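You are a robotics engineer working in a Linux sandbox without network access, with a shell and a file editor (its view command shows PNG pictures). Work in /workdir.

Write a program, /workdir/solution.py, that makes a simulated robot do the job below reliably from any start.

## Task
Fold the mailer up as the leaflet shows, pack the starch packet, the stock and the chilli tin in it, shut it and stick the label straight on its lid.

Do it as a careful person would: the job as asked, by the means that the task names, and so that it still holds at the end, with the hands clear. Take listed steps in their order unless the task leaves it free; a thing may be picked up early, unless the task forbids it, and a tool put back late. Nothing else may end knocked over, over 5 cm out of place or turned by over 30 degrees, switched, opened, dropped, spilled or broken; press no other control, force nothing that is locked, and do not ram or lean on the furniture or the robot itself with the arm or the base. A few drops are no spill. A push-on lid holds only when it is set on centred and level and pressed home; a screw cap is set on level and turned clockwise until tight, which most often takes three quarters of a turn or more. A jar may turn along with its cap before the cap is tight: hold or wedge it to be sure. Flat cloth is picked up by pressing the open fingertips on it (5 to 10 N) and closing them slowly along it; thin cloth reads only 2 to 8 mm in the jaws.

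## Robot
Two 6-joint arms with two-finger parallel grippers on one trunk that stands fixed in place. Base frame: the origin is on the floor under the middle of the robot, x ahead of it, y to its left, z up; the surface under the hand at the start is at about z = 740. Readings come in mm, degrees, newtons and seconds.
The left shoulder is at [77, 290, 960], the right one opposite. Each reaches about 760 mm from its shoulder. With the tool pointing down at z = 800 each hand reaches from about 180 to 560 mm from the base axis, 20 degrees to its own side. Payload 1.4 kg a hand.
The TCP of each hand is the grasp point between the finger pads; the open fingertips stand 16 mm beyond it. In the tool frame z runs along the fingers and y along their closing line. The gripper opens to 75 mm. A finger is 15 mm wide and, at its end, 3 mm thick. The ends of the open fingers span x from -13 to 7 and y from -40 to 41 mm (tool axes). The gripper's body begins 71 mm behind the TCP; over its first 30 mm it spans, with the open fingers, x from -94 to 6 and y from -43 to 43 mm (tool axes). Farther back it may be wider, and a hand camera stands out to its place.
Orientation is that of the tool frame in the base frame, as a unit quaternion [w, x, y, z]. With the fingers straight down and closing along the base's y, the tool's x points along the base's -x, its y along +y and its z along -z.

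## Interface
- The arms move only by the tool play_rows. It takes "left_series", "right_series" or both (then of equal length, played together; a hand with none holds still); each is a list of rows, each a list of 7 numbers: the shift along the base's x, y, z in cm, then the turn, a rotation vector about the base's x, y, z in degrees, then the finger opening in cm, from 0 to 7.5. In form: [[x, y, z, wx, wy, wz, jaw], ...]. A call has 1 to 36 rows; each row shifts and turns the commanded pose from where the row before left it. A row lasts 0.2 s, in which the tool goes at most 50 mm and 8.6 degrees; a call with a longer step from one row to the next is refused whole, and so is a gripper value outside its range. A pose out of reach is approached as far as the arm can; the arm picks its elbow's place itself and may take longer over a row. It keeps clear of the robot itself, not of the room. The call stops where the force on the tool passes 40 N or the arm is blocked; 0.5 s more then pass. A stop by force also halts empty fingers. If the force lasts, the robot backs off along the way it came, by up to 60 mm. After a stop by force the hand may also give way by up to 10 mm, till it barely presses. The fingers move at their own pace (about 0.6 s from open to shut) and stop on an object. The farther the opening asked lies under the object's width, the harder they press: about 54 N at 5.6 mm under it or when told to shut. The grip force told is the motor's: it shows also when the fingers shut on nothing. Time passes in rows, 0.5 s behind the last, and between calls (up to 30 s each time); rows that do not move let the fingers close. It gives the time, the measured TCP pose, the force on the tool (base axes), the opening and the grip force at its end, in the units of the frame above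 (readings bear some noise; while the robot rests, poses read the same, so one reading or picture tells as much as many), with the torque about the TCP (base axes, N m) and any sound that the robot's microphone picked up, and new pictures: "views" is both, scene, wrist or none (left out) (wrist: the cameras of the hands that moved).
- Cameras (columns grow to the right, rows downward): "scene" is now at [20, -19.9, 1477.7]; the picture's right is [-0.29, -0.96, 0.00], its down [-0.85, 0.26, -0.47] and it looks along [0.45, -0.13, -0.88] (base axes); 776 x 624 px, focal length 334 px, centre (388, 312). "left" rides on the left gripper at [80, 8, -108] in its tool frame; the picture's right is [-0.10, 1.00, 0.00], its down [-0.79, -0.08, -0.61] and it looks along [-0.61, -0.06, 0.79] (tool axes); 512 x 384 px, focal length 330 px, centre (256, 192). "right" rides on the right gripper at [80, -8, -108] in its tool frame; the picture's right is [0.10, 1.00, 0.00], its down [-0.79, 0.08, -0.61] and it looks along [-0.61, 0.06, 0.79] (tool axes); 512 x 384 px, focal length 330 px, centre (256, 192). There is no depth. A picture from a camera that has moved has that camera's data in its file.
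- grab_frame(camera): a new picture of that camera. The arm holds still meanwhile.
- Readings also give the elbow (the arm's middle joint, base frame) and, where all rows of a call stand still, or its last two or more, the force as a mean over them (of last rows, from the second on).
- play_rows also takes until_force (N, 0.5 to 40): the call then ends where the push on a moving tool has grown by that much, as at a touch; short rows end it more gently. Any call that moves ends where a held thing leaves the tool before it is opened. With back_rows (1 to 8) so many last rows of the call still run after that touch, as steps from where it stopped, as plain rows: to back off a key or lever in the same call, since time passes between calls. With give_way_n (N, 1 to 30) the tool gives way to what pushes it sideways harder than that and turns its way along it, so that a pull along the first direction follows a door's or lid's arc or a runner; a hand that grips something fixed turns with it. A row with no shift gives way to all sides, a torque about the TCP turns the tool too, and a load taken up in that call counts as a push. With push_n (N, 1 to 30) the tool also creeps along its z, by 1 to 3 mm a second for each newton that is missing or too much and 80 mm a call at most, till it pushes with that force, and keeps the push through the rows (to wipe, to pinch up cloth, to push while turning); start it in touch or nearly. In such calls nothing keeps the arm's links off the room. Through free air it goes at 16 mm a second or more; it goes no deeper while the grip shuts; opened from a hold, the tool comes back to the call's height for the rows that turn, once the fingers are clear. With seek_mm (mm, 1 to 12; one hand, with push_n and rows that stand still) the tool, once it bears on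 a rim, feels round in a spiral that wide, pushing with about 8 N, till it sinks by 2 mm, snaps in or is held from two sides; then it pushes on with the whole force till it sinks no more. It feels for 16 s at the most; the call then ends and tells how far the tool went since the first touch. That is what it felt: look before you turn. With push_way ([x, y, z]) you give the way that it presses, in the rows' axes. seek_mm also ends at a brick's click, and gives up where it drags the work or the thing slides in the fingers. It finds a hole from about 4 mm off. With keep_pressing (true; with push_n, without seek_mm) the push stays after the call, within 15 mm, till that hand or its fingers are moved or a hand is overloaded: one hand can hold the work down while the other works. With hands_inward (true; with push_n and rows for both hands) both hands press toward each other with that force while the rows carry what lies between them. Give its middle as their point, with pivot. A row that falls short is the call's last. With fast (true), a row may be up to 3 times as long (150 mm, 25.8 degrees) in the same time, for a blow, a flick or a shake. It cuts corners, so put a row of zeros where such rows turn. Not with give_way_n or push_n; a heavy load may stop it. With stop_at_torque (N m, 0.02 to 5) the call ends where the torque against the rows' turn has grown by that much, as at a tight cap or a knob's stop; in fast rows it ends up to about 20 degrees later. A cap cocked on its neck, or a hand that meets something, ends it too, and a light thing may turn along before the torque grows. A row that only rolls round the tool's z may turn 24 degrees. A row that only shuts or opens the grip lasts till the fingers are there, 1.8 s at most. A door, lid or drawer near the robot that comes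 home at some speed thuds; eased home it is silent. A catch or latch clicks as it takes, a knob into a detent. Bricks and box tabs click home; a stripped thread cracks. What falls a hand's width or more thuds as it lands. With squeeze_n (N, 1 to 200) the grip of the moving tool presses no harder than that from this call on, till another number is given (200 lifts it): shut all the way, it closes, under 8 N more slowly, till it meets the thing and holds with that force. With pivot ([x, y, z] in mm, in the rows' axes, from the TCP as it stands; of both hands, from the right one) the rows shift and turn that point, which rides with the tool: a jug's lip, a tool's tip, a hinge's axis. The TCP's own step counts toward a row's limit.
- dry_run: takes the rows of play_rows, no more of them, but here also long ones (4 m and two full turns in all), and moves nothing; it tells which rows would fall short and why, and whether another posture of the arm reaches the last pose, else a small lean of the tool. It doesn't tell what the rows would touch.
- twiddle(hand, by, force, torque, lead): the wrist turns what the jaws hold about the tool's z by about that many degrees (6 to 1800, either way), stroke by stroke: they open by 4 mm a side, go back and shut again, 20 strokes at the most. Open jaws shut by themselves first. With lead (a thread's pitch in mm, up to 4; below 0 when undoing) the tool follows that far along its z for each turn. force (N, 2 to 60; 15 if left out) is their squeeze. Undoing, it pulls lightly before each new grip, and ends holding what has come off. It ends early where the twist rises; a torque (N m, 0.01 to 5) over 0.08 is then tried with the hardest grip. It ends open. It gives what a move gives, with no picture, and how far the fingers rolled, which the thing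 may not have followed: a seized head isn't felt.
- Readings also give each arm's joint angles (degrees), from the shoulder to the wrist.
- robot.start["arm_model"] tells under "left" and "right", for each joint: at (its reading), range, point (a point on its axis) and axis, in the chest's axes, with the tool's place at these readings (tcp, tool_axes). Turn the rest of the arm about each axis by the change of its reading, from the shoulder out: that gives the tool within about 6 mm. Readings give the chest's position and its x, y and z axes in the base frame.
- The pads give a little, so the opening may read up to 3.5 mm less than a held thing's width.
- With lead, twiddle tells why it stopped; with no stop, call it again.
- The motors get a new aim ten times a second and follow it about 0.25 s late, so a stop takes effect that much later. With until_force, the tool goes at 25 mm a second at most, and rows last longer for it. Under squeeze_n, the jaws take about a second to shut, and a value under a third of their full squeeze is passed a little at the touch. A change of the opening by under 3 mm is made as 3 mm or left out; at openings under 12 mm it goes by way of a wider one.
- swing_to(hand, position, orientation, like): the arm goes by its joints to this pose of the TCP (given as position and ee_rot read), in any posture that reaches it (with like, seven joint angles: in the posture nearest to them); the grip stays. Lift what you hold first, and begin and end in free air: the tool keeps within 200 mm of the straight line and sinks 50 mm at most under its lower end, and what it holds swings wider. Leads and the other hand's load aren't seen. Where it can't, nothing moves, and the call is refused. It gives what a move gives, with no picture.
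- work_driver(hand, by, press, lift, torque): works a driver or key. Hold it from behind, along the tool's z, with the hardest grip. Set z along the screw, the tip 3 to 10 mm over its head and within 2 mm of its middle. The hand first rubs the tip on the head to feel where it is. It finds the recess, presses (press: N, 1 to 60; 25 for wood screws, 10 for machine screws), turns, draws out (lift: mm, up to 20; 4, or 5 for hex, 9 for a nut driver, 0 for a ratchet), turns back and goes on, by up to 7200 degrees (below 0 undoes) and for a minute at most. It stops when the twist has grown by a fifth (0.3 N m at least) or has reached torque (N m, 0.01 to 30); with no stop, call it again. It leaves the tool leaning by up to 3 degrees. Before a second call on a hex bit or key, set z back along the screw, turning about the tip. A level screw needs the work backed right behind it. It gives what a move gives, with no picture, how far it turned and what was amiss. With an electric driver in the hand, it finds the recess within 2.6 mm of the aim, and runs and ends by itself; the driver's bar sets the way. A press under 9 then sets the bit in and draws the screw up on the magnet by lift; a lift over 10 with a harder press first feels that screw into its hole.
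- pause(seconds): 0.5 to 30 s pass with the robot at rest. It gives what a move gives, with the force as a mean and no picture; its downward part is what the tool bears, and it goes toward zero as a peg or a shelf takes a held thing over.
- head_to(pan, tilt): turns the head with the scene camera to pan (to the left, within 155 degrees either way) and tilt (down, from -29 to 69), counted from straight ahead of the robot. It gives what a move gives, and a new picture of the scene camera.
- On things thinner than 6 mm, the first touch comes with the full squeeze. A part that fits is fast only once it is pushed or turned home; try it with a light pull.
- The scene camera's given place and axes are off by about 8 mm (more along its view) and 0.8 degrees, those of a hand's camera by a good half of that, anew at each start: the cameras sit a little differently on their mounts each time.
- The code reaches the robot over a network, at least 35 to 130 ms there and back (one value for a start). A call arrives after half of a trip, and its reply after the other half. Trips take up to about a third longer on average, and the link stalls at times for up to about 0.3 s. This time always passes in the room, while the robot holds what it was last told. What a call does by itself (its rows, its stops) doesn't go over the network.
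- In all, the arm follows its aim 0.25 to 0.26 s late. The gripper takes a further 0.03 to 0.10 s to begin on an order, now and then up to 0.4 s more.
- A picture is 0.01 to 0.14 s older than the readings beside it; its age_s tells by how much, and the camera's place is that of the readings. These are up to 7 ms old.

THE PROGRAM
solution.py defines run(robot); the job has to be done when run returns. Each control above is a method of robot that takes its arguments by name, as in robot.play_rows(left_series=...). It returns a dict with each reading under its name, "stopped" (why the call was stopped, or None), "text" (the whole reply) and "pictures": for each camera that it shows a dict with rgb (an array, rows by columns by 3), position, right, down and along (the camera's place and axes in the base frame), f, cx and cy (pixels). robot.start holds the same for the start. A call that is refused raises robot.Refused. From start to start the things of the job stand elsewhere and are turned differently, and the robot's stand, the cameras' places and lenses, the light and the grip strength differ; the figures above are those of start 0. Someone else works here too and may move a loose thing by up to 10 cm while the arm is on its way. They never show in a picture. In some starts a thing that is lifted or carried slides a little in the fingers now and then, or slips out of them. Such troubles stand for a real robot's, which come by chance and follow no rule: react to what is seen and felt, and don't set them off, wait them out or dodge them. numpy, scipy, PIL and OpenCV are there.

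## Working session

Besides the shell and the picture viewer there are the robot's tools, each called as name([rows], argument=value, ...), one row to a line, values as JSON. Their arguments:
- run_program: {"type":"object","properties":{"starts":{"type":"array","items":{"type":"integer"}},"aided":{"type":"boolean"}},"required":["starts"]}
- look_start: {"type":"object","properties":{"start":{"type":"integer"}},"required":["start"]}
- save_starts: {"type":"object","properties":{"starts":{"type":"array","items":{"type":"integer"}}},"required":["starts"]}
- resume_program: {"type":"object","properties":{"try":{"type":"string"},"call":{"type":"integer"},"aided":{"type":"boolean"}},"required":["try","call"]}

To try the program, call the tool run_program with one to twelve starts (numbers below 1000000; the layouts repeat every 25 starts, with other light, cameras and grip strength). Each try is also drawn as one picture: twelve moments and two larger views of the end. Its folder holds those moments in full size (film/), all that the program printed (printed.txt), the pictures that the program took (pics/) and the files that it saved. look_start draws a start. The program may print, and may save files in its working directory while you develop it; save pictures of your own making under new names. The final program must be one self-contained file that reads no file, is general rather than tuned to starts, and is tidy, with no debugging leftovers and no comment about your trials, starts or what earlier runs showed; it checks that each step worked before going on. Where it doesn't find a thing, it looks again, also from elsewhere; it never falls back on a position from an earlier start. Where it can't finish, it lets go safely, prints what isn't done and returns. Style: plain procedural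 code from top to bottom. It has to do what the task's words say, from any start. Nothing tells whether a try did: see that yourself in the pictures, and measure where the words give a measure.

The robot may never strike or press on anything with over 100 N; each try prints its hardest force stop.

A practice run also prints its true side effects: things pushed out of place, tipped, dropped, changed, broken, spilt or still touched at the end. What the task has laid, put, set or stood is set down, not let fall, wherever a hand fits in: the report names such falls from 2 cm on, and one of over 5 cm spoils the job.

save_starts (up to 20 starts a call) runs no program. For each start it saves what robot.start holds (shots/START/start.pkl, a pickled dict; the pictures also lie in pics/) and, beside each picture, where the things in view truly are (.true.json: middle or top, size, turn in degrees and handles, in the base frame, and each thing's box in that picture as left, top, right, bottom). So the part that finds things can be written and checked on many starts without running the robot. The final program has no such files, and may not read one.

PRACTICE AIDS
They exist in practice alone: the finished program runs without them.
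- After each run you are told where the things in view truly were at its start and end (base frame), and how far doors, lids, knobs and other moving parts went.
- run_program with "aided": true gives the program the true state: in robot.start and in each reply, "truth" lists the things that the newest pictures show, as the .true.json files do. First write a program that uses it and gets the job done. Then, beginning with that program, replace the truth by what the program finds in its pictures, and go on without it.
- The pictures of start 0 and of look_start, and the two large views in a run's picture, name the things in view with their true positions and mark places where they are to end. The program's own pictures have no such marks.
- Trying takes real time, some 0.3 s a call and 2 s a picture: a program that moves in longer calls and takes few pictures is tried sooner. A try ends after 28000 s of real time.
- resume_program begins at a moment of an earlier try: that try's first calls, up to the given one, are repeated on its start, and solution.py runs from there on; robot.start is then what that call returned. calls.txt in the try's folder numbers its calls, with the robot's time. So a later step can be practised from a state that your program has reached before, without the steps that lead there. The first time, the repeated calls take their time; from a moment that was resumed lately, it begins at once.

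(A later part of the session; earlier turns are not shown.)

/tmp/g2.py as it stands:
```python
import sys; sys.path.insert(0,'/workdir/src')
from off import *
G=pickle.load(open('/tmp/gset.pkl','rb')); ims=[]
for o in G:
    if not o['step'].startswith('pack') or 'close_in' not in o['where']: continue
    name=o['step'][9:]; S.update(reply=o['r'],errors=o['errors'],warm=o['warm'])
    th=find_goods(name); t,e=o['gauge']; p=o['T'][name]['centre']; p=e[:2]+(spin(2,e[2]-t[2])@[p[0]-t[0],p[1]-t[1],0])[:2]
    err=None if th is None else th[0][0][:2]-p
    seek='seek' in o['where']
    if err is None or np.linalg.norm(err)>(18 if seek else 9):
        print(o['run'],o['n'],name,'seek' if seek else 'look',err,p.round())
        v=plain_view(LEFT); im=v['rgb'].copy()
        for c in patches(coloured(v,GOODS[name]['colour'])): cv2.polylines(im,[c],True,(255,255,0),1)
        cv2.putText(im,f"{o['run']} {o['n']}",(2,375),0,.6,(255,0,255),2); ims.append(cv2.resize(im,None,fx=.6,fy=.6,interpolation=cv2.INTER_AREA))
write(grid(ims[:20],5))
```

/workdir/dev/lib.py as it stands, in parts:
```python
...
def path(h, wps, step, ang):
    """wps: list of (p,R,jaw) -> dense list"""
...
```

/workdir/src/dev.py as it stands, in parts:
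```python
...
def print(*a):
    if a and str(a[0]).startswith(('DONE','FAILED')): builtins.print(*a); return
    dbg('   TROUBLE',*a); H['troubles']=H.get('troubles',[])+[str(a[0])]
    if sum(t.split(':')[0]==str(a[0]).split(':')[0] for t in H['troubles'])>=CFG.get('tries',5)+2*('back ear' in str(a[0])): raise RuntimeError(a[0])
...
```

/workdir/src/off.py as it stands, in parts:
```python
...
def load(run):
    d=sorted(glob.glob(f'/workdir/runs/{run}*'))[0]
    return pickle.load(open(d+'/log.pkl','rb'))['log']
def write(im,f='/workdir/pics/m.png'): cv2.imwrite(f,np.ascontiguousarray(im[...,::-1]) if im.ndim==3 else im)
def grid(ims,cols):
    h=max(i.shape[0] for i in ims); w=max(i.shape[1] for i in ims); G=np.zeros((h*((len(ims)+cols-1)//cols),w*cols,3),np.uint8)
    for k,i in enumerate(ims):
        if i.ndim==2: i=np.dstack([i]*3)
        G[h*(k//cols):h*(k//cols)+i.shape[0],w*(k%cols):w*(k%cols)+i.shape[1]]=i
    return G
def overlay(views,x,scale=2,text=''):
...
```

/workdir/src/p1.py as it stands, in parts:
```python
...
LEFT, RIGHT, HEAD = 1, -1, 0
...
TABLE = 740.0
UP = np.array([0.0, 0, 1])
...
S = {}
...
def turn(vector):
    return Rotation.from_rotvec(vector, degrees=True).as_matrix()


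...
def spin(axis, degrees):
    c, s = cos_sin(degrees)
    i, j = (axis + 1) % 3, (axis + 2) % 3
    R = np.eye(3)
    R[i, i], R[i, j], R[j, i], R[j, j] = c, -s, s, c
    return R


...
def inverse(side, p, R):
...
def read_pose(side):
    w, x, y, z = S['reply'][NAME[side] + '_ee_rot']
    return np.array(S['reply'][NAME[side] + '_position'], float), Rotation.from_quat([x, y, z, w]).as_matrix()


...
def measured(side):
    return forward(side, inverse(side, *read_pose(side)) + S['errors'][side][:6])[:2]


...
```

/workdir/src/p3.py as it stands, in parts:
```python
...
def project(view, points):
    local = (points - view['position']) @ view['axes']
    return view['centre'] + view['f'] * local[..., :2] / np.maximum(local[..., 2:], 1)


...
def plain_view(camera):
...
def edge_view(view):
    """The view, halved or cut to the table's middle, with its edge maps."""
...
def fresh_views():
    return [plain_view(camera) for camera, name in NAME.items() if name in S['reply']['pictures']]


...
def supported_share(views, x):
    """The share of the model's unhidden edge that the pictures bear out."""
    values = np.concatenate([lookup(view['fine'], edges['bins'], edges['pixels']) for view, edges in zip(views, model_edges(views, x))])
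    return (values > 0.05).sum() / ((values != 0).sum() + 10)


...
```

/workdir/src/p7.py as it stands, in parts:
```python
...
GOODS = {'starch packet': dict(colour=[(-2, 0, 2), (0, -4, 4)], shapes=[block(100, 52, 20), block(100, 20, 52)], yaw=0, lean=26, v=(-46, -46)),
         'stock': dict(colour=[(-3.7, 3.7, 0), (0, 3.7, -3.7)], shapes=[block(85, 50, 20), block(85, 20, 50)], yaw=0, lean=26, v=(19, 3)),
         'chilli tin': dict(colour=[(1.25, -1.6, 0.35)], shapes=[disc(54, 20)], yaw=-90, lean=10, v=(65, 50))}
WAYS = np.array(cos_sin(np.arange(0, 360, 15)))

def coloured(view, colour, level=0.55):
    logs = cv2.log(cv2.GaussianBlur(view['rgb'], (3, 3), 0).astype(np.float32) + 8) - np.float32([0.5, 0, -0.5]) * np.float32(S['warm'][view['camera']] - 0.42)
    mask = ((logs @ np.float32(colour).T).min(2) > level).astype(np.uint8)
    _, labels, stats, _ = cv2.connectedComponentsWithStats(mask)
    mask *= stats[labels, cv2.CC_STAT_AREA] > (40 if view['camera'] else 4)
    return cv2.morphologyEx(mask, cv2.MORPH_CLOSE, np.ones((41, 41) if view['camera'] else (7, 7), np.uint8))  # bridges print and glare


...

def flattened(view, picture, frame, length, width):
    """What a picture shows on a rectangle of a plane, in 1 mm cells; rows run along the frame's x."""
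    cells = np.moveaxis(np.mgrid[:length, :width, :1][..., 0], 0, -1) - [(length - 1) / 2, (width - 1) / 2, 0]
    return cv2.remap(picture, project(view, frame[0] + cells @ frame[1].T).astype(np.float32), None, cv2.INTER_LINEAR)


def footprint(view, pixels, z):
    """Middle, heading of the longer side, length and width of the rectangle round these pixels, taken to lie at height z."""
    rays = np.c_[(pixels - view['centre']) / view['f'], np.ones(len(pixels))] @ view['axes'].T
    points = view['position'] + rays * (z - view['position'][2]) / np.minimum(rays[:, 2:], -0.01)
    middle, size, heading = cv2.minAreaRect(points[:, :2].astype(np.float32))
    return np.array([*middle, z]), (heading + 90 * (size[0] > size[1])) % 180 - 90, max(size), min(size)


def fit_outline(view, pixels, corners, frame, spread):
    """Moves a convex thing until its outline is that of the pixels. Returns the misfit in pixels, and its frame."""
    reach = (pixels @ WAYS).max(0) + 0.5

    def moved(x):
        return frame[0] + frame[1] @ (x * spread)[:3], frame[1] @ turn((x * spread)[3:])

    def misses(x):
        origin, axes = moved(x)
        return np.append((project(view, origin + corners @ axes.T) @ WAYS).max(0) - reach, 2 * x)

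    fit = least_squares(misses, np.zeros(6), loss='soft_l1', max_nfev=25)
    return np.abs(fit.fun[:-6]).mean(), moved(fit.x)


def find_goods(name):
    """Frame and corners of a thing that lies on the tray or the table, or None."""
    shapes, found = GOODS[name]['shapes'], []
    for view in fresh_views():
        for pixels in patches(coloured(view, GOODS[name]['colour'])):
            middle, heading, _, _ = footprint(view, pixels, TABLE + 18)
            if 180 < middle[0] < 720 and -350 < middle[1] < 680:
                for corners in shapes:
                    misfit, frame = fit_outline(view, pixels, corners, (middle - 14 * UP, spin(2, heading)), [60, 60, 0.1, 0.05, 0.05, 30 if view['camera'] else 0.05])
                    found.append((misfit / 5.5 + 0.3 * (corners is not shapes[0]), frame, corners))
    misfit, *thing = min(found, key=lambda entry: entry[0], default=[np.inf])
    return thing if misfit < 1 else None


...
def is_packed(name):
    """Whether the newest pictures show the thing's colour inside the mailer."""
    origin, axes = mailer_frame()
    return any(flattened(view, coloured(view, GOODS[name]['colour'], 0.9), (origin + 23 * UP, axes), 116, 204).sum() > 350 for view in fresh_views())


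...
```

```bash
cd /workdir; python3 - <<'E'
s=open('src/p7.py').read()
old=s[s.index('def coloured'):s.index('def flattened')]
new='''def coloured(view, name, level=0.55, fringe=0.55):
    """Where a thing's colour reaches the level, with the fringe round it."""
    logs = cv2.log(cv2.GaussianBlur(view['rgb'], (3, 3), 0).astype(np.float32) + 8) - np.float32([0.5, 0, -0.5]) * np.float32(S['warm'][view['camera']] - 0.42)
    strength = (logs @ np.float32(GOODS[name]['colour']).T).min(2)
    count, labels = cv2.connectedComponents((strength > fringe).astype(np.uint8))
    mask = (np.bincount(labels[strength > level], minlength=count) > (40 if view['camera'] else 4))[labels].astype(np.uint8)
    return cv2.morphologyEx(mask, cv2.MORPH_CLOSE, np.ones((41, 41) if view['camera'] else (7, 7), np.uint8))  # bridges print and glare


def patches(mask):
    outlines = cv2.findContours(cv2.morphologyEx(mask, cv2.MORPH_CLOSE, np.ones((3, 3), np.uint8)), cv2.RETR_EXTERNAL, cv2.CHAIN_APPROX_SIMPLE)[0]
    return [outline[:, 0] for outline in outlines if cv2.contourArea(outline) > 60]


def goods_patches(view, name):
    return [pixels for fringe in (0.55, 0.3, 0.13) for pixels in patches(coloured(view, name, 0.55, fringe))]


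'''
s=s.replace(old,new)
s=s.replace("patches(coloured(view, GOODS[name]['colour']))","goods_patches(view, name)")
s=s.replace("coloured(view, GOODS[name]['colour'], 0.9)","coloured(view, name, 0.9, 0.9)")
s=s.replace('''        origin, axes = moved(x)
        return np.append((project(view, origin + corners @ axes.T) @ WAYS).max(0) - reach, 2 * x)
''','''        return np.append((outline_of(view, corners, moved(x)) @ WAYS).max(0) - reach, 2 * x)
''')
s=s.replace('''def fit_outline(''','''def outline_of(view, corners, frame):
    """The outline of a convex thing, as far as it lies in the picture."""
    outline = cv2.convexHull(project(view, frame[0] + corners @ frame[1].T).astype(np.float32))[:, 0].astype(float)
    for axis, size in enumerate(view['rgb'].shape[1::-1]):
        for sign, limit in ((-1, 0.5), (1, size - 0.5)):
            beyond, after = sign * outline[:, axis] - limit, np.roll(outline, -1, 0)
            ...
    return outline


def fit_outline(''') if False else s
open('src/p7.py','w').write(s)
E
grep -n "outline_of" src/p7.py
```

```text
61:        return np.append((outline_of(view, corners, moved(x)) @ WAYS).max(0) - reach, 2 * x)
```

```bash
cd /workdir; python3 - <<'E'
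s=open('src/p7.py').read()
old=s[s.index('def fit_outline'):s.index('def find_goods')]
new='''def fit_outline(view, pixels, corners, frame, spread):
    """Moves a convex thing until its outline is that of the pixels. Returns the misfit in pixels, and its frame."""
    reach, limits = (pixels @ WAYS).max(0) + 0.5, np.subtract(view['rgb'].shape[1::-1], 1)

    def moved(x):
        return frame[0] + frame[1] @ (x * spread)[:3], frame[1] @ turn((x * spread)[3:])

    def misses(x):
        origin, axes = moved(x)
        outline = project(view, origin + corners @ axes.T)
        seen = np.clip(outline, 0, limits)
        return np.r_[(seen @ WAYS).max(0) - reach, np.abs(outline - seen).max() / 2, 2 * x]

    fit = least_squares(misses, np.zeros(6), loss='soft_l1', max_nfev=25)
    return np.abs(fit.fun[:-6]).mean(), moved(fit.x)


'''
s=s.replace(old,new)
open('src/p7.py','w').write(s)
E
sed -i "s/patches(coloured(v,GOODS\[name\]\['colour'\]))/goods_patches(v,name)/" /tmp/g2.py; time python3 /tmp/g2.py; cat /tmp/gset.py
```

```text
082_start111 176 starch packet look [-5.1  8.4] [360. 318.]
082_start111 199 stock look [-2.3  9.6] [449. 315.]
083_start100 191 starch packet look [-6.6  6.3] [334. 234.]
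083_start100 205 stock look [-5.6  7.1] [423. 245.]
083_start112 223 starch packet look [ 8.6 -4.4] [346. 483.]
083_start119 210 stock look None [561. 477.]
083_start119 212 stock look None [561. 477.]
083_start119 214 stock look None [561. 477.]
083_start119 216 stock look [-30.4 -23.8] [561. 477.]
083_start119 217 stock look None [561. 477.]
083_start119 227 stock look None [568. 479.]
083_start119 229 stock look None [568. 479.]
083_start119 230 stock look None [568. 479.]
083_start119 237 stock look [-20.5 -20.6] [568. 479.]
083_start119 239 stock look None [568. 479.]
import sys; sys.path.insert(0,'/workdir/src')
from off import *
out=[]
for d in sorted(glob.glob('/workdir/runs/08[023]_*')):
    if not os.path.exists(d+'/log.pkl'): continue
    P=pickle.load(open(d+'/log.pkl','rb'))
    if P['gauge'] is None: continue
    txt=open(d+'/dbg.txt').read(); T={}
    steps=[(int(n),s) for s,n in re.findall(r'=== (.*): call (\d+)',txt)]
    for e in P['log']:
        for t in e['r'].get('truth',[]): T[t['name']]=t
        step=[s for n,s in steps if n<e['n']][-1]
        if e['r']['pictures'] and (step.startswith('pack') or step.startswith('stick')):
            out.append(dict(run=d[-12:],n=e['n'],where=e['where'],step=step,r={k:v for k,v in e['r'].items() if k!='truth'},T=dict(T),errors=P['S']['errors'],warm=P['S']['warm'],gauge=P['gauge'],aim=e['aim']))
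pickle.dump(out,open('/tmp/gset.pkl','wb')); print(len(out))
import collections; print(collections.Counter((o['step'],re.sub(r':\d+','',o['where'])) for o in out))
real	0m23.906s
user	0m18.727s
sys	0m1.402s
```

View /workdir/pics/m.png

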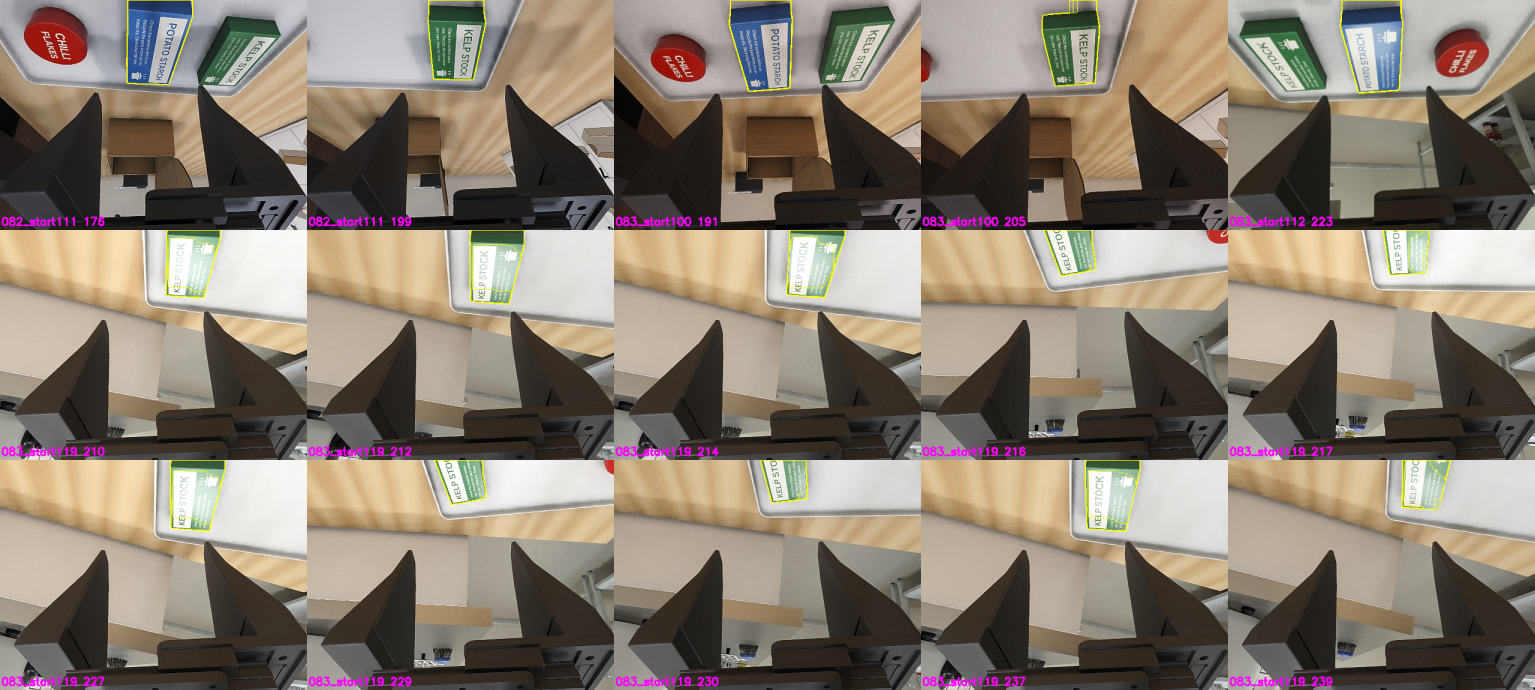

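```bash
cd /workdir; cat > /tmp/g3.py <<'E'
import sys; sys.path.insert(0,'/workdir/src')
from off import *
G=pickle.load(open('/tmp/gset.pkl','rb')); ims=[]
for o in G:
    if o['run']!='083_start119' or o['n'] not in (209,210,227): continue
    name=o['step'][9:]; S.update(reply=o['r'],errors=o['errors'],warm=o['warm'])
    v=plain_view(LEFT); p,R=measured(LEFT); print(o['n'],p,R[:,2].round(2),R[:,1].round(2),v['position'],o['T'][name],o['errors'][1], o['aim'][1][0])
    for px in goods_patches(v,name):
        m,h,l,w=footprint(v,px,TABLE+18)
        f=fit_outline(v,px,GOODS[name]['shapes'][0],(m-14*UP,spin(2,h)),[60,60,.1,.05,.05,30])
        print('  ',m,round(h),round(l),round(w),round(f[0],1),f[1][0])
        im=v['rgb'].copy(); cv2.polylines(im,[px],True,(255,255,0),1)
        cv2.polylines(im,[cv2.convexHull(project(v,f[1][0]+GOODS[name]['shapes'][0]@f[1][1].T).astype(np.int32))],True,(255,0,255),1)
    ims.append(im)
write(grid(ims,3))
E
python3 /tmp/g3.py
```

```text
209 [243.2 395.4 996.4] [ 0. -0. -1.] [ 0.  1. -0.] [ 164.3  402.9 1107.2] {'name': 'stock', 'centre': [533.0, 501.0, 754.0], 'size': [85.0, 50.0, 20.0], 'yaw': -75.0, 'tilt': 0, 'foot_top_z': [744.0, 764.0]} [ 2.7 -1.3  1.3 -5.1  1.   2.5 -2.5 -1.4 -3.7 -0.  -0.1 -0.2] [241.8 395.  996. ]
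   [537.5 468.4 758. ] -77 73 43 6.3 [555.  468.7 744. ]
   [548.7 470.9 758. ] -77 75 68 4.4 [553.9 469.  744. ]
   [551.  471.1 758. ] -78 76 73 2.9 [554.7 470.3 744. ]
210 [566.1 435.7 836.8] [-0.1  0.4 -0.9] [-1.  -0.2 -0. ] [586.2 319.9 904.3] {'name': 'stock', 'centre': [533.0, 501.0, 754.0], 'size': [85.0, 50.0, 20.0], 'yaw': -75.0, 'tilt': 0, 'foot_top_z': [744.0, 764.0]} [ 2.7 -1.3  1.3 -5.1  1.   2.5 -2.5 -1.4 -3.7 -0.  -0.1 -0.2] [570.4 437.8 839.7]
   [531.4 446.4 758. ] -78 79 42 9.8 [538.5 437.3 744. ]
   [531.1 446.8 758. ] -78 80 43 9.4 [535.7 436.2 744. ]
   [531.2 446.8 758. ] -78 80 43 9.0 [537.5 437.8 744. ]
227 [578.9 439.8 842.2] [-0.   0.4 -0.9] [-1.  -0.2 -0.1] [594.2 323.3 909.8] {'name': 'stock', 'centre': [540.0, 503.0, 754.0], 'size': [85.0, 50.0, 20.0], 'yaw': -72.0, 'tilt': 0, 'foot_top_z': [744.0, 764.0]} [ 2.7 -1.3  1.3 -5.1  1.   2.5 -2.5 -1.4 -3.7 -0.  -0.1 -0.2] [577.3 439.6 839.7]
   [543.4 454.9 758. ] -76 84 44 7.2 [547.  455.6 744. ]
   [543.3 455.4 758. ] -76 85 44 6.9 [546.5 455.8 744. ]
   [543.3 455.5 758. ] -76 85 45 6.4 [546.2 455.7 744. ]
```

View /workdir/pics/m.png

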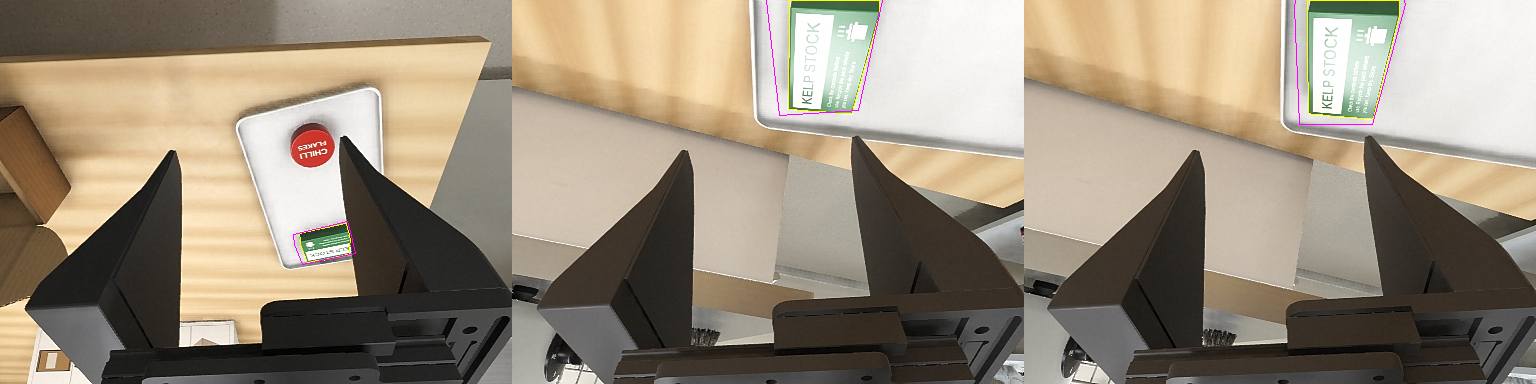

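```bash
cd /workdir; cat > /tmp/g4.py <<'E'
import sys; sys.path.insert(0,'/workdir/src')
from off import *
G=pickle.load(open('/tmp/gset.pkl','rb')); ims=[]; last=''
for o in G:
    if not o['step'].startswith('pack') or 'close_in' not in o['where'] or 'seek' in o['where']: continue
    name=o['step'][9:]; S.update(reply=o['r'],errors=o['errors'],warm=o['warm'])
    if last!=o['run']: print(o['run'],o['errors'][1]); last=o['run']
    if o['run'][-3:]=='119' and o['n']>217: continue
    t,e=o['gauge']; p=o['T'][name]['centre']; c=np.r_[e[:2]+(spin(2,e[2]-t[2])@[p[0]-t[0],p[1]-t[1],0])[:2],744]
    v=plain_view(LEFT); p,R=measured(LEFT); h=np.degrees(np.arctan2(R[1,2],R[0,2])); A=spin(2,h); s=''
    for zs in (.1,25):
        F=[]
        for px in goods_patches(v,name):
            m,hh,l,w=footprint(v,px,TABLE+18)
            F.append(fit_outline(v,px,GOODS[name]['shapes'][0],(m-14*UP,spin(2,hh)),[60,60,zs,.05,.05,30]))
        if F:
            f=min(F,key=lambda f:f[0]); s+=f' | {f[0]:.1f} {A.T@(f[1][0]-c)}'
    print('  ',o['n'],name[:3],f'h={h:.0f}',v['joints'].round(),s)
E
python3 /tmp/g4.py; sed -n 1,22p runs/083_start119/dbg.txt | grep -v '^#' | cut -c1-220
```

```text
080_start101 [-0.9 -1.2  1.6 -2.8 -2.3  0.6  1.3  2.4  1.   0.2 -0.5  0.2]
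   183 sta h=104 [-11.  34.  94.  56. 118.  91.]  | 1.6 [-3.  -1.2  0. ] | 1.3 [-7.7 -0.9  5.5]
   197 sto h=104 [-10.  54.  57.  73. 118.  93.]  | 0.5 [ 2.9 -2.4 -0. ] | 0.2 [ 7.7 -2.7 -4.9]
   211 chi h=1 [-26.  12. 121.  41.  88. -27.]  | 1.0 [ 1.1  1.6 -0. ] | 0.3 [ 6.3  1.1 -9.6]
082_start111 [ 1.  -0.8  1.7 -0.4  3.1 -0.4 -4.1  1.8  2.6 -0.2 -0.1 -0.4]
   176 sta h=-78 [-19.  15. 120.  47.  61. -95.]  | 1.2 [-9.3 -3.2 -0. ] | 1.0 [-6.  -3.2 -2.9]
   185 sta h=91 [ 13.  13. 122.  51. 112. 106.]  | 0.9 [-1.1  2.3  0. ] | 0.9 [-1.4  2.3  0.3]
   199 sto h=-81 [-15.  32.  93.  56.  61. -95.]  | 0.9 [-9.9 -0.7 -0. ] | 0.7 [-8.7 -0.8 -1.5]
   213 chi h=-91 [ -8.  -4. 138.  48.  76. -97.]  | 1.1 [-4.6 -3.6 -0. ] | 0.3 [-2.3 -3.9 -5.4]
083_start100 [-1.  -0.5  1.6 -0.8 -1.7  1.2 -4.2 -3.1  2.1  0.3  0.3 -0.1]
   191 sta h=-80 [ -1.   6. 130.  40.  66. -82.]  | 1.1 [-7.3 -5.4  0. ] | 1.0 [-9.5 -5.1  2.2]
   205 sto h=-77 [ -3.  22. 109.  43.  66. -82.]  | 2.7 [-8.2 -3.9  0. ] | 2.7 [-8.6 -3.8  0.4]
   219 chi h=-90 [ 22.  -9. 142.  43.  82. -70.]  | 0.9 [-1.6 -4.7 -0. ] | 0.3 [ 0.4 -5.  -3.9]
083_start102 [-0.3 -0.2  0.7  0.4  1.2 -0.4 -0.1 -0.3 -1.4 -0.1  0.4 -0.3]
   190 sta h=-84 [ -15.   41.   80.   63.   63. -101.]  | 0.7 [-6.8 -2.3 -0. ] | 0.6 [-6.5 -2.3 -0.5]
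   204 sto h=86 [  6.  63.  41.  76. 115.  90.]  | 0.7 [ 4.4 -1.3 -0. ] | 0.2 [ 9.5 -2.  -5.6]
   218 chi h=-2 [ -9.  18. 113.  38.  87.  -8.]  | 1.4 [-1.5  2.4 -0. ] | 0.4 [ 1.5  2.3 -6.8]
083_start109 [-1.7 -0.5  1.2  0.3 -0.8  1.4 -8.1 -2.2  7.3  0.2 -0.4  0.1]
   178 sta h=74 [ -9.  17. 117.  32. 114.  60.]  | 1.1 [-0.6  3.   0. ] | 1.1 [-0.8  3.   0.2]
   192 sto h=74 [ -2.  33.  93.  44. 115.  67.]  | 1.0 [-2.   1.5  0. ] | 0.7 [-5.8  1.4  3.5]
   200 sto h=76 [ -5.  19. 115.  35. 115.  66.]  | 0.8 [-4.2  2.8  0. ] | 0.6 [-5.3  2.8  1.5]
   214 chi h=-30 [-31.  13. 120.  42.  82. -64.]  | 1.7 [-2.2 -1.1 -0. ] | 0.5 [ 1.  -1.3 -8. ]
   216 chi h=-34 [-31.  14. 119.  42.  82. -64.]  | 1.6 [-2.2 -1.4 -0. ] | 0.5 [ 0.8 -1.5 -7.2]
   218 chi h=-30 [-31.  13. 119.  41.  82. -64.]  | 1.6 [-2.1 -1.  -0. ] | 0.5 [ 1.  -1.3 -7.4]
   220 chi h=-28 [-31.  13. 120.  41.  82. -64.]  | 1.6 [-2.2 -1.2 -0. ] | 0.5 [ 0.9 -1.5 -7.6]
   222 chi h=-28 [-31.  13. 119.  41.  82. -64.]  | 1.6 [-2.3 -1.2 -0. ] | 0.5 [ 0.7 -1.5 -7.4]
   229 chi h=-30 [-31.  13. 119.  42.  82. -64.]  | 1.6 [-1.9 -1.4 -0. ] | 0.5 [ 1.2 -1.7 -7.5]
   231 chi h=-32 [-31.  14. 119.  42.  82. -63.]  | 1.6 [-1.6 -1.3 -0. ] | 0.4 [ 1.5 -1.5 -7.4]
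   233 chi h=-29 [-31.  14. 119.  41.  82. -63.]  | 1.7 [-1.6 -1.5 -0. ] | 0.6 [ 1.4 -1.9 -7.6]
   235 chi h=-32 [-31.  14. 119.  42.  82. -64.]  | 1.6 [-2.2 -1.3 -0. ] | 0.5 [ 0.9 -1.5 -7.4]
   237 chi h=-32 [-30.  14. 119.  42.  82. -63.]  | 1.7 [-2.1 -1.4 -0. ] | 0.6 [ 1.  -1.5 -7.8]
   244 chi h=-32 [-31.  13. 119.  42.  82. -64.]  | 1.6 [-2.  -1.2 -0. ] | 0.5 [ 1.  -1.4 -7.5]
   246 chi h=-32 [-31.  14. 118.  43.  82. -64.]  | 1.6 [-2.4 -1.2 -0. ] | 0.5 [ 0.8 -1.4 -7.7]
   248 chi h=-30 [-31.  14. 119.  42.  82. -64.]  | 1.7 [-2.2 -1.1 -0. ] | 0.5 [ 0.9 -1.5 -7.6]
   250 chi h=-31 [-30.  14. 119.  42.  82. -63.]  | 1.7 [-2.2 -1.3 -0. ] | 0.6 [ 0.8 -1.5 -7.6]
   252 chi h=-30 [-31.  14. 119.  41.  82. -63.]  | 1.6 [-2.4 -1.2 -0. ] | 0.5 [ 0.7 -1.5 -7.6]
083_start112 [-0.3  0.3  0.9  2.6  1.5  0.5 -1.8  3.9  3.2  0.  -0.1  0.3]
   223 sta h=114 [-20.  22. 109.  47. 114.  94.]  | 1.2 [-7.5 -6.1  0. ] | 1.2 [-8.2 -6.1  0.7]
   237 sto h=113 [-19.  40.  81.  58. 114.  95.]  | 2.2 [-2. -8. -0.] | 0.2 [ 5.4 -8.7 -9.6]
   251 chi h=90 [-37.   2. 132.  36.  96.  52.]  | 1.3 [ 4.5 -4.9 -0. ] | 0.3 [ 7.5 -5.3 -6.5]
   267 chi h=-61 [ -6.  -4. 138.  38.  79. -67.]  | 2.4 [-0.8  2.9 -0. ] | 0.3 [  4.1   2.5 -11.4]
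083_start114 [-0.5 -0.8  1.4 -2.1 -2.   1.5 -5.3 -1.7 -3.3  0.3 -0.4 -0.3]
   192 sta h=91 [-14.  34.  92.  48. 117.  73.]  | 1.3 [-3.5 -0.7  0. ] | 1.1 [-5.8 -0.7  3.1]
   206 sto h=91 [-10.  55.  57.  66. 118.  78.]  | 1.0 [ 0.7 -2.6 -0. ] | 0.3 [ 4.9 -2.7 -5.2]
   220 chi h=0 [-32.  24. 107.  42.  86. -34.]  | 1.1 [ 1.7  1.6 -0. ] | 0.3 [ 4.   1.4 -5.2]
083_start116 [ 0.3 -0.8  1.2 -1.3  0.8  1.7  5.2 -1.6 -3.7 -0.3  0.  -0.2]
   185 sta h=89 [  7.  33.  92.  59. 115.  97.]  | 2.9 [-0.4  3.1  0. ] | 2.6 [-4.4  2.9  3.5]
083_start119 [ 2.7 -1.3  1.3 -5.1  1.   2.5 -2.5 -1.4 -3.7 -0.  -0.1 -0.2]
   196 sta h=-64 [ -34.   45.   74.   68.   63. -100.]  | 0.8 [-4.9 -1.1 -0. ] | 0.8 [-6.2 -1.1  1.4]
   210 sto h=99 [-14.  69.  30.  85. 114.  91.]  | 9.0 [-35.2  29.2  -0. ] | 1.3 [ -1.8  40.6 -30.7]
   212 sto h=98 [-14.  69.  30.  84. 114.  90.]  | 6.2 [-23.3  26.3  -0. ] | 1.1 [ -3.   33.6 -21.1]
   214 sto h=101 [-14.  74.  23.  88. 115.  91.]  | 10.7 [-38.2  35.6  -0. ] | 1.3 [  2.5  48.7 -39.1]
   216 sto h=100 [-15.  62.  32.  90. 114.  79.]  | 4.5 [-18.4  33.9  -0. ] | 1.5 [  1.1  31.2 -20.9]
   217 sto h=96 [-15.  66.  28.  89. 114.  84.]  | 7.7 [-29.   37.5  -0. ] | 1.4 [ 13.   41.4 -44.2]
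083_start124 [-1.  -0.7  1.3  0.2 -0.2  0.6 -4.  -1.9  1.6  0.5 -0.1  0.3]
   190 sta h=89 [ -3.  28. 102.  48. 116.  84.]  | 0.9 [0.7 3.2 0. ] | 0.9 [0.3 3.3 0.3]
   204 sto h=89 [ -2.  47.  69.  61. 116.  85.]  | 1.3 [-1.1  0.6  0. ] | 0.9 [-3.5  1.   2.9]
   218 chi h=-1 [-19.  11. 122.  36.  86. -21.]  | 0.7 [-3.5  2.4 -0. ] | 0.3 [-2.1  2.3 -3.3]
=== find the blank: call 0 t=0.0
   TROUBLE find the blank: the hands' cameras do not find the blank
```

```bash
cd /workdir; sed -n '/^def sight_blank/,$p' src/p3.py; grep -n "ERROR_SPREAD =" -A2 src/p3.py
```

```text
def sight_blank(view, spread):
    """Where a camera is, reckoned from the flat blank that it sees, or None."""
    edges = edge_view(view)
    mean, spread = np.append(S['mailer'], np.zeros(6)), np.append(np.full(VIEWS, 1e-3), spread)
    x, normal = best_fit([edges], search([edges], mean, spread, 10000, 8), mean, spread)
    if supported_share([edges], x) < 0.5:
        return None
    seen, (origin, axes) = nudged(view, x[VIEWS:]), mailer_frame()
    noise = np.linalg.inv(normal[VIEWS:, VIEWS:]) / 2 + np.diag([0.7, 0.7, 0.7, 0.04, 0.04, 0.04]) * (view['camera'] != HEAD)
    return dict(view=view, axes=axes.T @ seen['axes'], pivot=axes.T @ (seen['pivot'] - origin), arm=seen['axes'].T @ (seen['pivot'] - seen['position']),
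                weights=np.linalg.cholesky(np.linalg.inv(noise)).T)


def solve_errors(sights, tips):
    """Finds the joints' and mounts' errors, and the blank's place, that explain all sights and the fingertips' pixels."""
    def misses(values):
        errors, origin, axes = values[3:].reshape(3, 12) * ERROR_SPREAD, np.array([*values[:2], TABLE]), spin(2, values[2])
        rows = [values[3:] / 3]
        for sight in sights:
            position, R = true_camera(sight['view'], errors[sight['view']['camera']])
            twist = np.append(origin + axes @ sight['pivot'] - position - R @ sight['arm'], turn_of(axes @ sight['axes'] @ R.T))
            rows.append(sight['weights'] @ twist / 3)
        for seen in tips.values():
            if seen:
                view = seen[0][0]
                rows.append((tip_pixels(view, errors[view['camera']]) - np.median([pixels for _, pixels in seen], 0)).ravel() / 4)
        return np.concatenate(rows)

    values = least_squares(misses, np.append(S['mailer'][[0, 1, 5]], S['errors'] / ERROR_SPREAD), loss='soft_l1', max_nfev=12).x
    S['mailer'][[0, 1, 5]], S['errors'] = values[:3], values[3:].reshape(3, 12) * ERROR_SPREAD
221:ERROR_SPREAD = np.array([[0.01] * 6 + [8, 8, 10, 0.8, 0.8, 0.8], ARM_SPREAD, ARM_SPREAD])
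222-OPEN_TIPS = np.array([[6, -39.5, 16], [6, 39.5, 16]])
223-
```

```bash
cd /workdir; python3 - <<'E'
import sys; sys.path.insert(0,'/workdir/src')
from off import *
P=pickle.load(open('runs/083_start119/log.pkl','rb')); S.update(P['S'])
for e in P['log']:
    if e['n'] in (196,209,210,211,212,214,216,227):
        S['reply']=r=e['r']; print(e['n'],e['where'],r['left_joint angles'],inverse(LEFT,*read_pose(LEFT)),r['left_wrist_force'],r['left_ft_torque'],[p.get('age_s') for p in r['pictures'].values()],[(k,r[k]) for k in r if 'reach' in k])
print(P['gauge'],S['errors'])
print(P['log'][0]['r'].keys())
import glob
st=pickle.load(open(glob.glob('shots/*/start.pkl')[0],'rb')); print([(j['range']) for j in st['arm_model']['left']['joints']] if 'joints' in st['arm_model']['left'] else st['arm_model']['left'])
E
sed -n 1,24p runs/083_start119/dbg.txt | cut -c1-200
```

```text
196 pack/close_in:1271 [-34.1, 45.1, 0.0, 74.2, 68.5, 62.8, -99.7] [-34.1  45.1  74.3  68.4  62.8 -99.6] [2.6, 1.9, 2.1] [0.01, 0.07, 0.0] [0.057] []
209 close_in/seek:1259 [-25.8, -4.5, 0.0, 105.0, 84.3, 88.5, -25.7] [-25.7  -4.6 105.   84.3  88.6 -25.6] [-1.3, -1.8, -2.6] [-0.04, -0.01, 0.06] [0.044, 0.036] []
210 pack/close_in:1271 [-14.2, 69.5, 0.0, 29.3, 85.4, 114.4, 91.0] [-14.2  69.3  29.7  85.1 114.4  90.9] [-0.4, -0.2, 1.1] [-0.07, 0.08, -0.03] [0.025] []
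211 close_in/seek:1259 [-26.5, -3.9, 0.0, 104.0, 84.9, 87.8, -25.8] [-26.5  -3.9 104.   84.9  87.7 -25.8] [3.3, -0.8, 1.2] [0.01, -0.01, 0.05] [0.039, 0.031] []
212 pack/close_in:1271 [-14.2, 68.8, 0.0, 30.6, 84.0, 114.2, 90.4] [-14.2  68.9  30.3  84.1 114.3  90.4] [2.7, 1.4, 1.6] [-0.09, 0.08, -0.01] [0.053] []
214 pack/close_in:1271 [-14.4, 73.6, 0.0, 22.6, 88.5, 114.6, 90.8] [-14.4  73.6  22.6  88.4 114.7  90.8] [5.3, 2.4, -0.9] [-0.04, 0.03, 0.04] [0.042] []
216 pack/close_in:1271 [-14.9, 62.0, 0.0, 31.8, 90.1, 113.8, 79.0] [-14.9  62.2  31.5  90.2 113.9  79. ] [2.4, 1.4, 1.2] [-0.09, 0.06, -0.03] [0.045] [('left hand out of reach, approached as far as the arm can', 'row 17 (row 17: joint 4 at its end (1 is at the shoulder); short by 12.0 mm and 4.0 degrees)')]
227 pack/close_in:1271 [-14.5, 67.6, 0.0, 32.0, 80.5, 114.1, 90.6] [-14.5  67.6  31.9  80.6 114.1  90.6] [4.3, 1.0, 0.0] [-0.05, -0.02, -0.01] [0.054] []
(array([397.,  27.,  31.]), array([398.5,  11.6,  27.8])) [[ 0.   0.   0.  -0.   0.  -0.  -2.4  8.3  7.1  0.1 -0.6 -3.4]
 [ 2.7 -1.3  1.3 -5.1  1.   2.5 -2.5 -1.4 -3.7 -0.  -0.1 -0.2]
 [-2.3  0.2  0.6  2.1  1.4  0.   0.6 -3.4  1.2  0.1 -0.1 -0.4]]
dict_keys(['stopped', 'text', 'time', 'left_position', 'left_ee_rot', 'left_wrist_force', 'left_ft_torque', 'left_width', 'left_finger_force', 'left_joint angles', 'left_elbow', 'right_position', 'right_ee_rot', 'right_wrist_force', 'right_ft_torque', 'right_width', 'right_finger_force', 'right_joint angles', 'right_elbow', "left joints allow a turn about the tool's z of", "right joints allow a turn about the tool's z of", 'chest position', 'chest axes', 'head pan, tilt', 'truth', 'pictures'])
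{'at': [-12.72, 6.6, 0.0, 91.19, 81.95, 90.27, -13.23], 'range': [[-148.0, 173.0], [-88.0, 118.0], [0.0, 0.0], [2.0, 175.0], [-88.0, 88.0], [2.0, 178.0], [-118.0, 118.0]], 'point': [[60.0, 300.0, -40.9], [79.5, 304.4, 0.0], [79.5, 304.4, 0.0], [109.1, 311.1, 262.2], [353.8, 366.3, 288.5], [392.7, 375.1, 214.7], [354.3, 366.6, 179.2]], 'axis': [[0.0, 0.0, -1.0], [-0.2202, 0.9755, 0.0], [0.0, 0.0, 0.0], [-0.2202, 0.9755, 0.0], [-0.2202, 0.9755, 0.0], [0.9754, 0.2202, 0.0045], [-0.0034, -0.0055, 1.0]], 'slides': [False, False, False, False, False, False, False], 'tcp': [310.7, 367.7, 48.0], 'tool_axes': [[-1.0, 0.0089, -0.0033], [0.0089, 0.9999, 0.0055], [0.0034, 0.0055, -1.0]]}
=== find the blank: call 0 t=0.0
#1 survey:707 
#2 survey/find_blank:649 
#3 survey/calibrate:669 L[72 122 168]e[-1 3 -2]F[-2 1 0]w75 R[-71 -115 172]e[2 5 2]F[-2 -1 -1]w75
#4 survey/calibrate:669 L[35 131 116]e[2 -1 1]F[3 -1 -1]w75 R[-103 -92 116]e[-1 -2 1]F[4 2 0]w75
#5 survey/calibrate:669 L[79 141 134]e[1 0 -1]F[-2 -1 0]w75 R[-81 -139 133]e[-2 0 -2]F[-2 1 1]w75
#6 survey/calibrate:669 L[81 147 128]e[-1 0 -2]F[1 1 -2]w75 R[-67 -135 132]e[2 0 2]F[-3 -1 -1]w75
#7 survey/calibrate:669 L[47 184 107]e[1 0 2]F[0 1 1]w75 R[-122 -124 104]e[-2 0 -1]F[-1 -1 0]w75
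#8 survey/calibrate:669 L[71 176 109]e[-1 0 -1]F[-2 0 -1]w75 R[-89 -136 111]e[1 -1 1]F[-2 -1 0]w75
   TROUBLE find the blank: the hands' cameras do not find the blank
#9 recover/withdraw:765 L[71 190 168]e[1 -1 1]F[-2 -1 -2]w75
#10 recover/withdraw:767 L[72 190 168]e[1 -1 1]F[0 0 -1]w75
#11 recover/withdraw:765 R[-101 -143 169]e[0 1 0]F[-1 0 -1]w75
#12 recover/withdraw:767 R[-102 -143 170]e[-1 1 1]F[0 1 -1]w75
#13 survey:707 L[83 388 252]e[1 -1 2]F[1 0 0]w75 R[-285 -309 251]e[0 2 1]F[0 1 -1]w75
#14 survey/find_blank:649 L[67 400 254]e[-15 11 4]F[2 0 1]w75 R[-266 -307 256]e[18 4 6]F[0 0 -1]w75
#15 survey/calibrate:669 L[71 122 169]e[-1 3 -1]F[-2 1 0]w75 R[-70 -120 169]e[2 0 -1]F[-4 -2 -2]w75
#16 survey/calibrate:669 L[35 131 114]e[2 -1 -1]F[2 -1 -1]w75 R[-103 -92 115]e[-2 -1 0]F[4 2 -1]w75
#17 survey/calibrate:669 L[76 142 134]e[0 0 -1]F[-2 0 1]w75 R[-86 -135 133]e[-2 0 -2]F[-3 0 -1]w75
#18 survey/calibrate:669 L[80 148 128]e[-1 1 -2]F[0 0 -1]w75 R[-69 -133 131]e[2 0 1]F[-3 0 -1]w75
#19 survey/calibrate:669 L[46 185 107]e[1 1 2]F[2 0 1]w75 R[-124 -125 105]e[-3 -1 0]F[1 0 1]w75
#20 survey/calibrate:669 L[71 174 111]e[0 -1 1]F[-2 0 0]w75 R[-90 -135 111]e[2 0 1]F[-1 0 0]w75
#21 survey/look:642 L[-19 219 183]e[1 -1 3]F[1 0 0]w50 R[-77 -205 182]e[2 1 2]F[-6 -1 -1]w50
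   see q=0.56 [398.5  11.6  27.8]
```

```bash
cd /workdir; cat > /tmp/c1.py <<'E'
import sys; sys.path.insert(0,'/workdir/src')
from off import *
P=pickle.load(open(f'runs/{sys.argv[1]}/log.pkl','rb')); lo,hi=int(sys.argv[2]),int(sys.argv[3]); S.update(P['S'])
S['mailer'][:]=0; S['mailer'][[0,1,5]]=P['gauge'][1]; S['mailer'][2]=TABLE; ims=[]
for e in P['log']:
    if lo<=e['n']<=hi and e['r']['pictures']:
        S['reply']=e['r']
        for v in fresh_views():
            ev=edge_view(v); x=np.r_[S['mailer'],np.zeros(6)]
            ims+=overlay([ev],x,1.4,f"{e['n']} q={supported_share([ev],x):.2f} ")
write(grid(ims,4))
E
python3 /tmp/c1.py 083_start119 14 20; for d in runs/083_*; do echo $d $(grep gauge $d/dbg.txt | cut -c1-200); done
```

```text
runs/083_start100 gauge [-2. -0.3 -0.1] [-1. -0.5 1.6 -0.8 -1.7 1.2 -4.2 -3.1 2.1 0.3 0.3 -0.1] [ 0.2 -0.2 0.6 -0.7 0.5 -0.7 4.3 -0.2 -6.9 -0. -0.2 -0.1]
runs/083_start102 gauge [-0.9 2.9 0.3] [-0.3 -0.2 0.7 0.4 1.2 -0.4 -0.1 -0.3 -1.4 -0.1 0.4 -0.3] [ 0.4 -0.5 0.8 -1.2 -0. -1.6 1. 1.1 -0.4 -0.4 -0.1 -0.1]
runs/083_start104 gauge [-4.7 -9.4 -1.6] [ 2.1 -1.4 2.2 -4.4 1. 0.3 -1.6 -1.9 1.8 0.2 -0.3 -0.6] [-2.7 -0.5 1.5 0.9 -2.7 -1.9 -2.1 -5.7 2.2 -0.2 -0.1 0. ]
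runs/083_start105 gauge [ 1.6 16.5 1.3] [-1.8 -0.2 0.8 2.7 1.4 -0.2 -7.3 -3.8 9.7 0.1 -0.2 -0. ] [ 1.4 -0.6 0.7 -2.6 -1.6 2.1 0.2 1. 2.3 -0.4 -0.1 -0.5]
runs/083_start109 gauge [-0.8 5.4 1. ] [-1.7 -0.5 1.2 0.3 -0.8 1.4 -8.1 -2.2 7.3 0.2 -0.4 0.1] [ 0.3 -0.9 1.3 -2.2 -1.1 1.3 -2.1 -0.4 1.1 -0.2 -0.1 -0. ]
runs/083_start112 gauge [-14.9 3.1 1.3] [-0.3 0.3 0.9 2.6 1.5 0.5 -1.8 3.9 3.2 0. -0.1 0.3] [ 0.7 -0.6 1.3 1. 0. -2.6 0.9 2.1 2.8 -0.2 -0.1 0.1]
runs/083_start113 gauge [ 0.6 -0.8 -0. ] [-0.4 0.3 0.3 -0.2 -0.5 -0.4 -7.3 2.9 6.5 0. 0.1 -0.2] [-0.3 0.1 0.7 -0.6 0.4 1.8 -0.5 0. 5.4 -0.3 -0.4 -0.5]
runs/083_start114 gauge [ 0.9 -3.9 0. ] [-0.5 -0.8 1.4 -2.1 -2. 1.5 -5.3 -1.7 -3.3 0.3 -0.4 -0.3] [-0.5 -0.2 0.9 -0.7 0.4 -2.5 0.8 -1. -3.7 -0.4 -0.2 -0.4]
runs/083_start116 gauge [ 0.5 -2.5 -0.5] [ 0.3 -0.8 1.2 -1.3 0.8 1.7 5.2 -1.6 -3.7 -0.3 0. -0.2] [-0.8 -0.2 0.7 -1. -1. -1.9 -0.2 -1. 5.7 -0.1 -0.3 0.1]
runs/083_start119 gauge [ 1.5 -15.4 -3.2] [ 2.7 -1.3 1.3 -5.1 1. 2.5 -2.5 -1.4 -3.7 -0. -0.1 -0.2] [-2.3 0.2 0.6 2.1 1.4 0. 0.6 -3.4 1.2 0.1 -0.1 -0.4]
runs/083_start121 gauge [-6.2 0.1 0.2] [-0.8 -0.8 1.7 -0.2 -1.5 -1.5 5.6 3.6 1.3 0.1 -0.3 -0.1] [-0.1 -1. 2. -1.4 -0.3 -0.1 2.3 -2.4 4.8 -0.3 0.1 -0.4]
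runs/083_start124 gauge [-2.3 2.5 0.6] [-1. -0.7 1.3 0.2 -0.2 0.6 -4. -1.9 1.6 0.5 -0.1 0.3] [ 0.6 -0.8 1.5 -2.7 0.1 -0.2 -0.9 4.7 3.9 -0.3 -0.3 -0.4]
```

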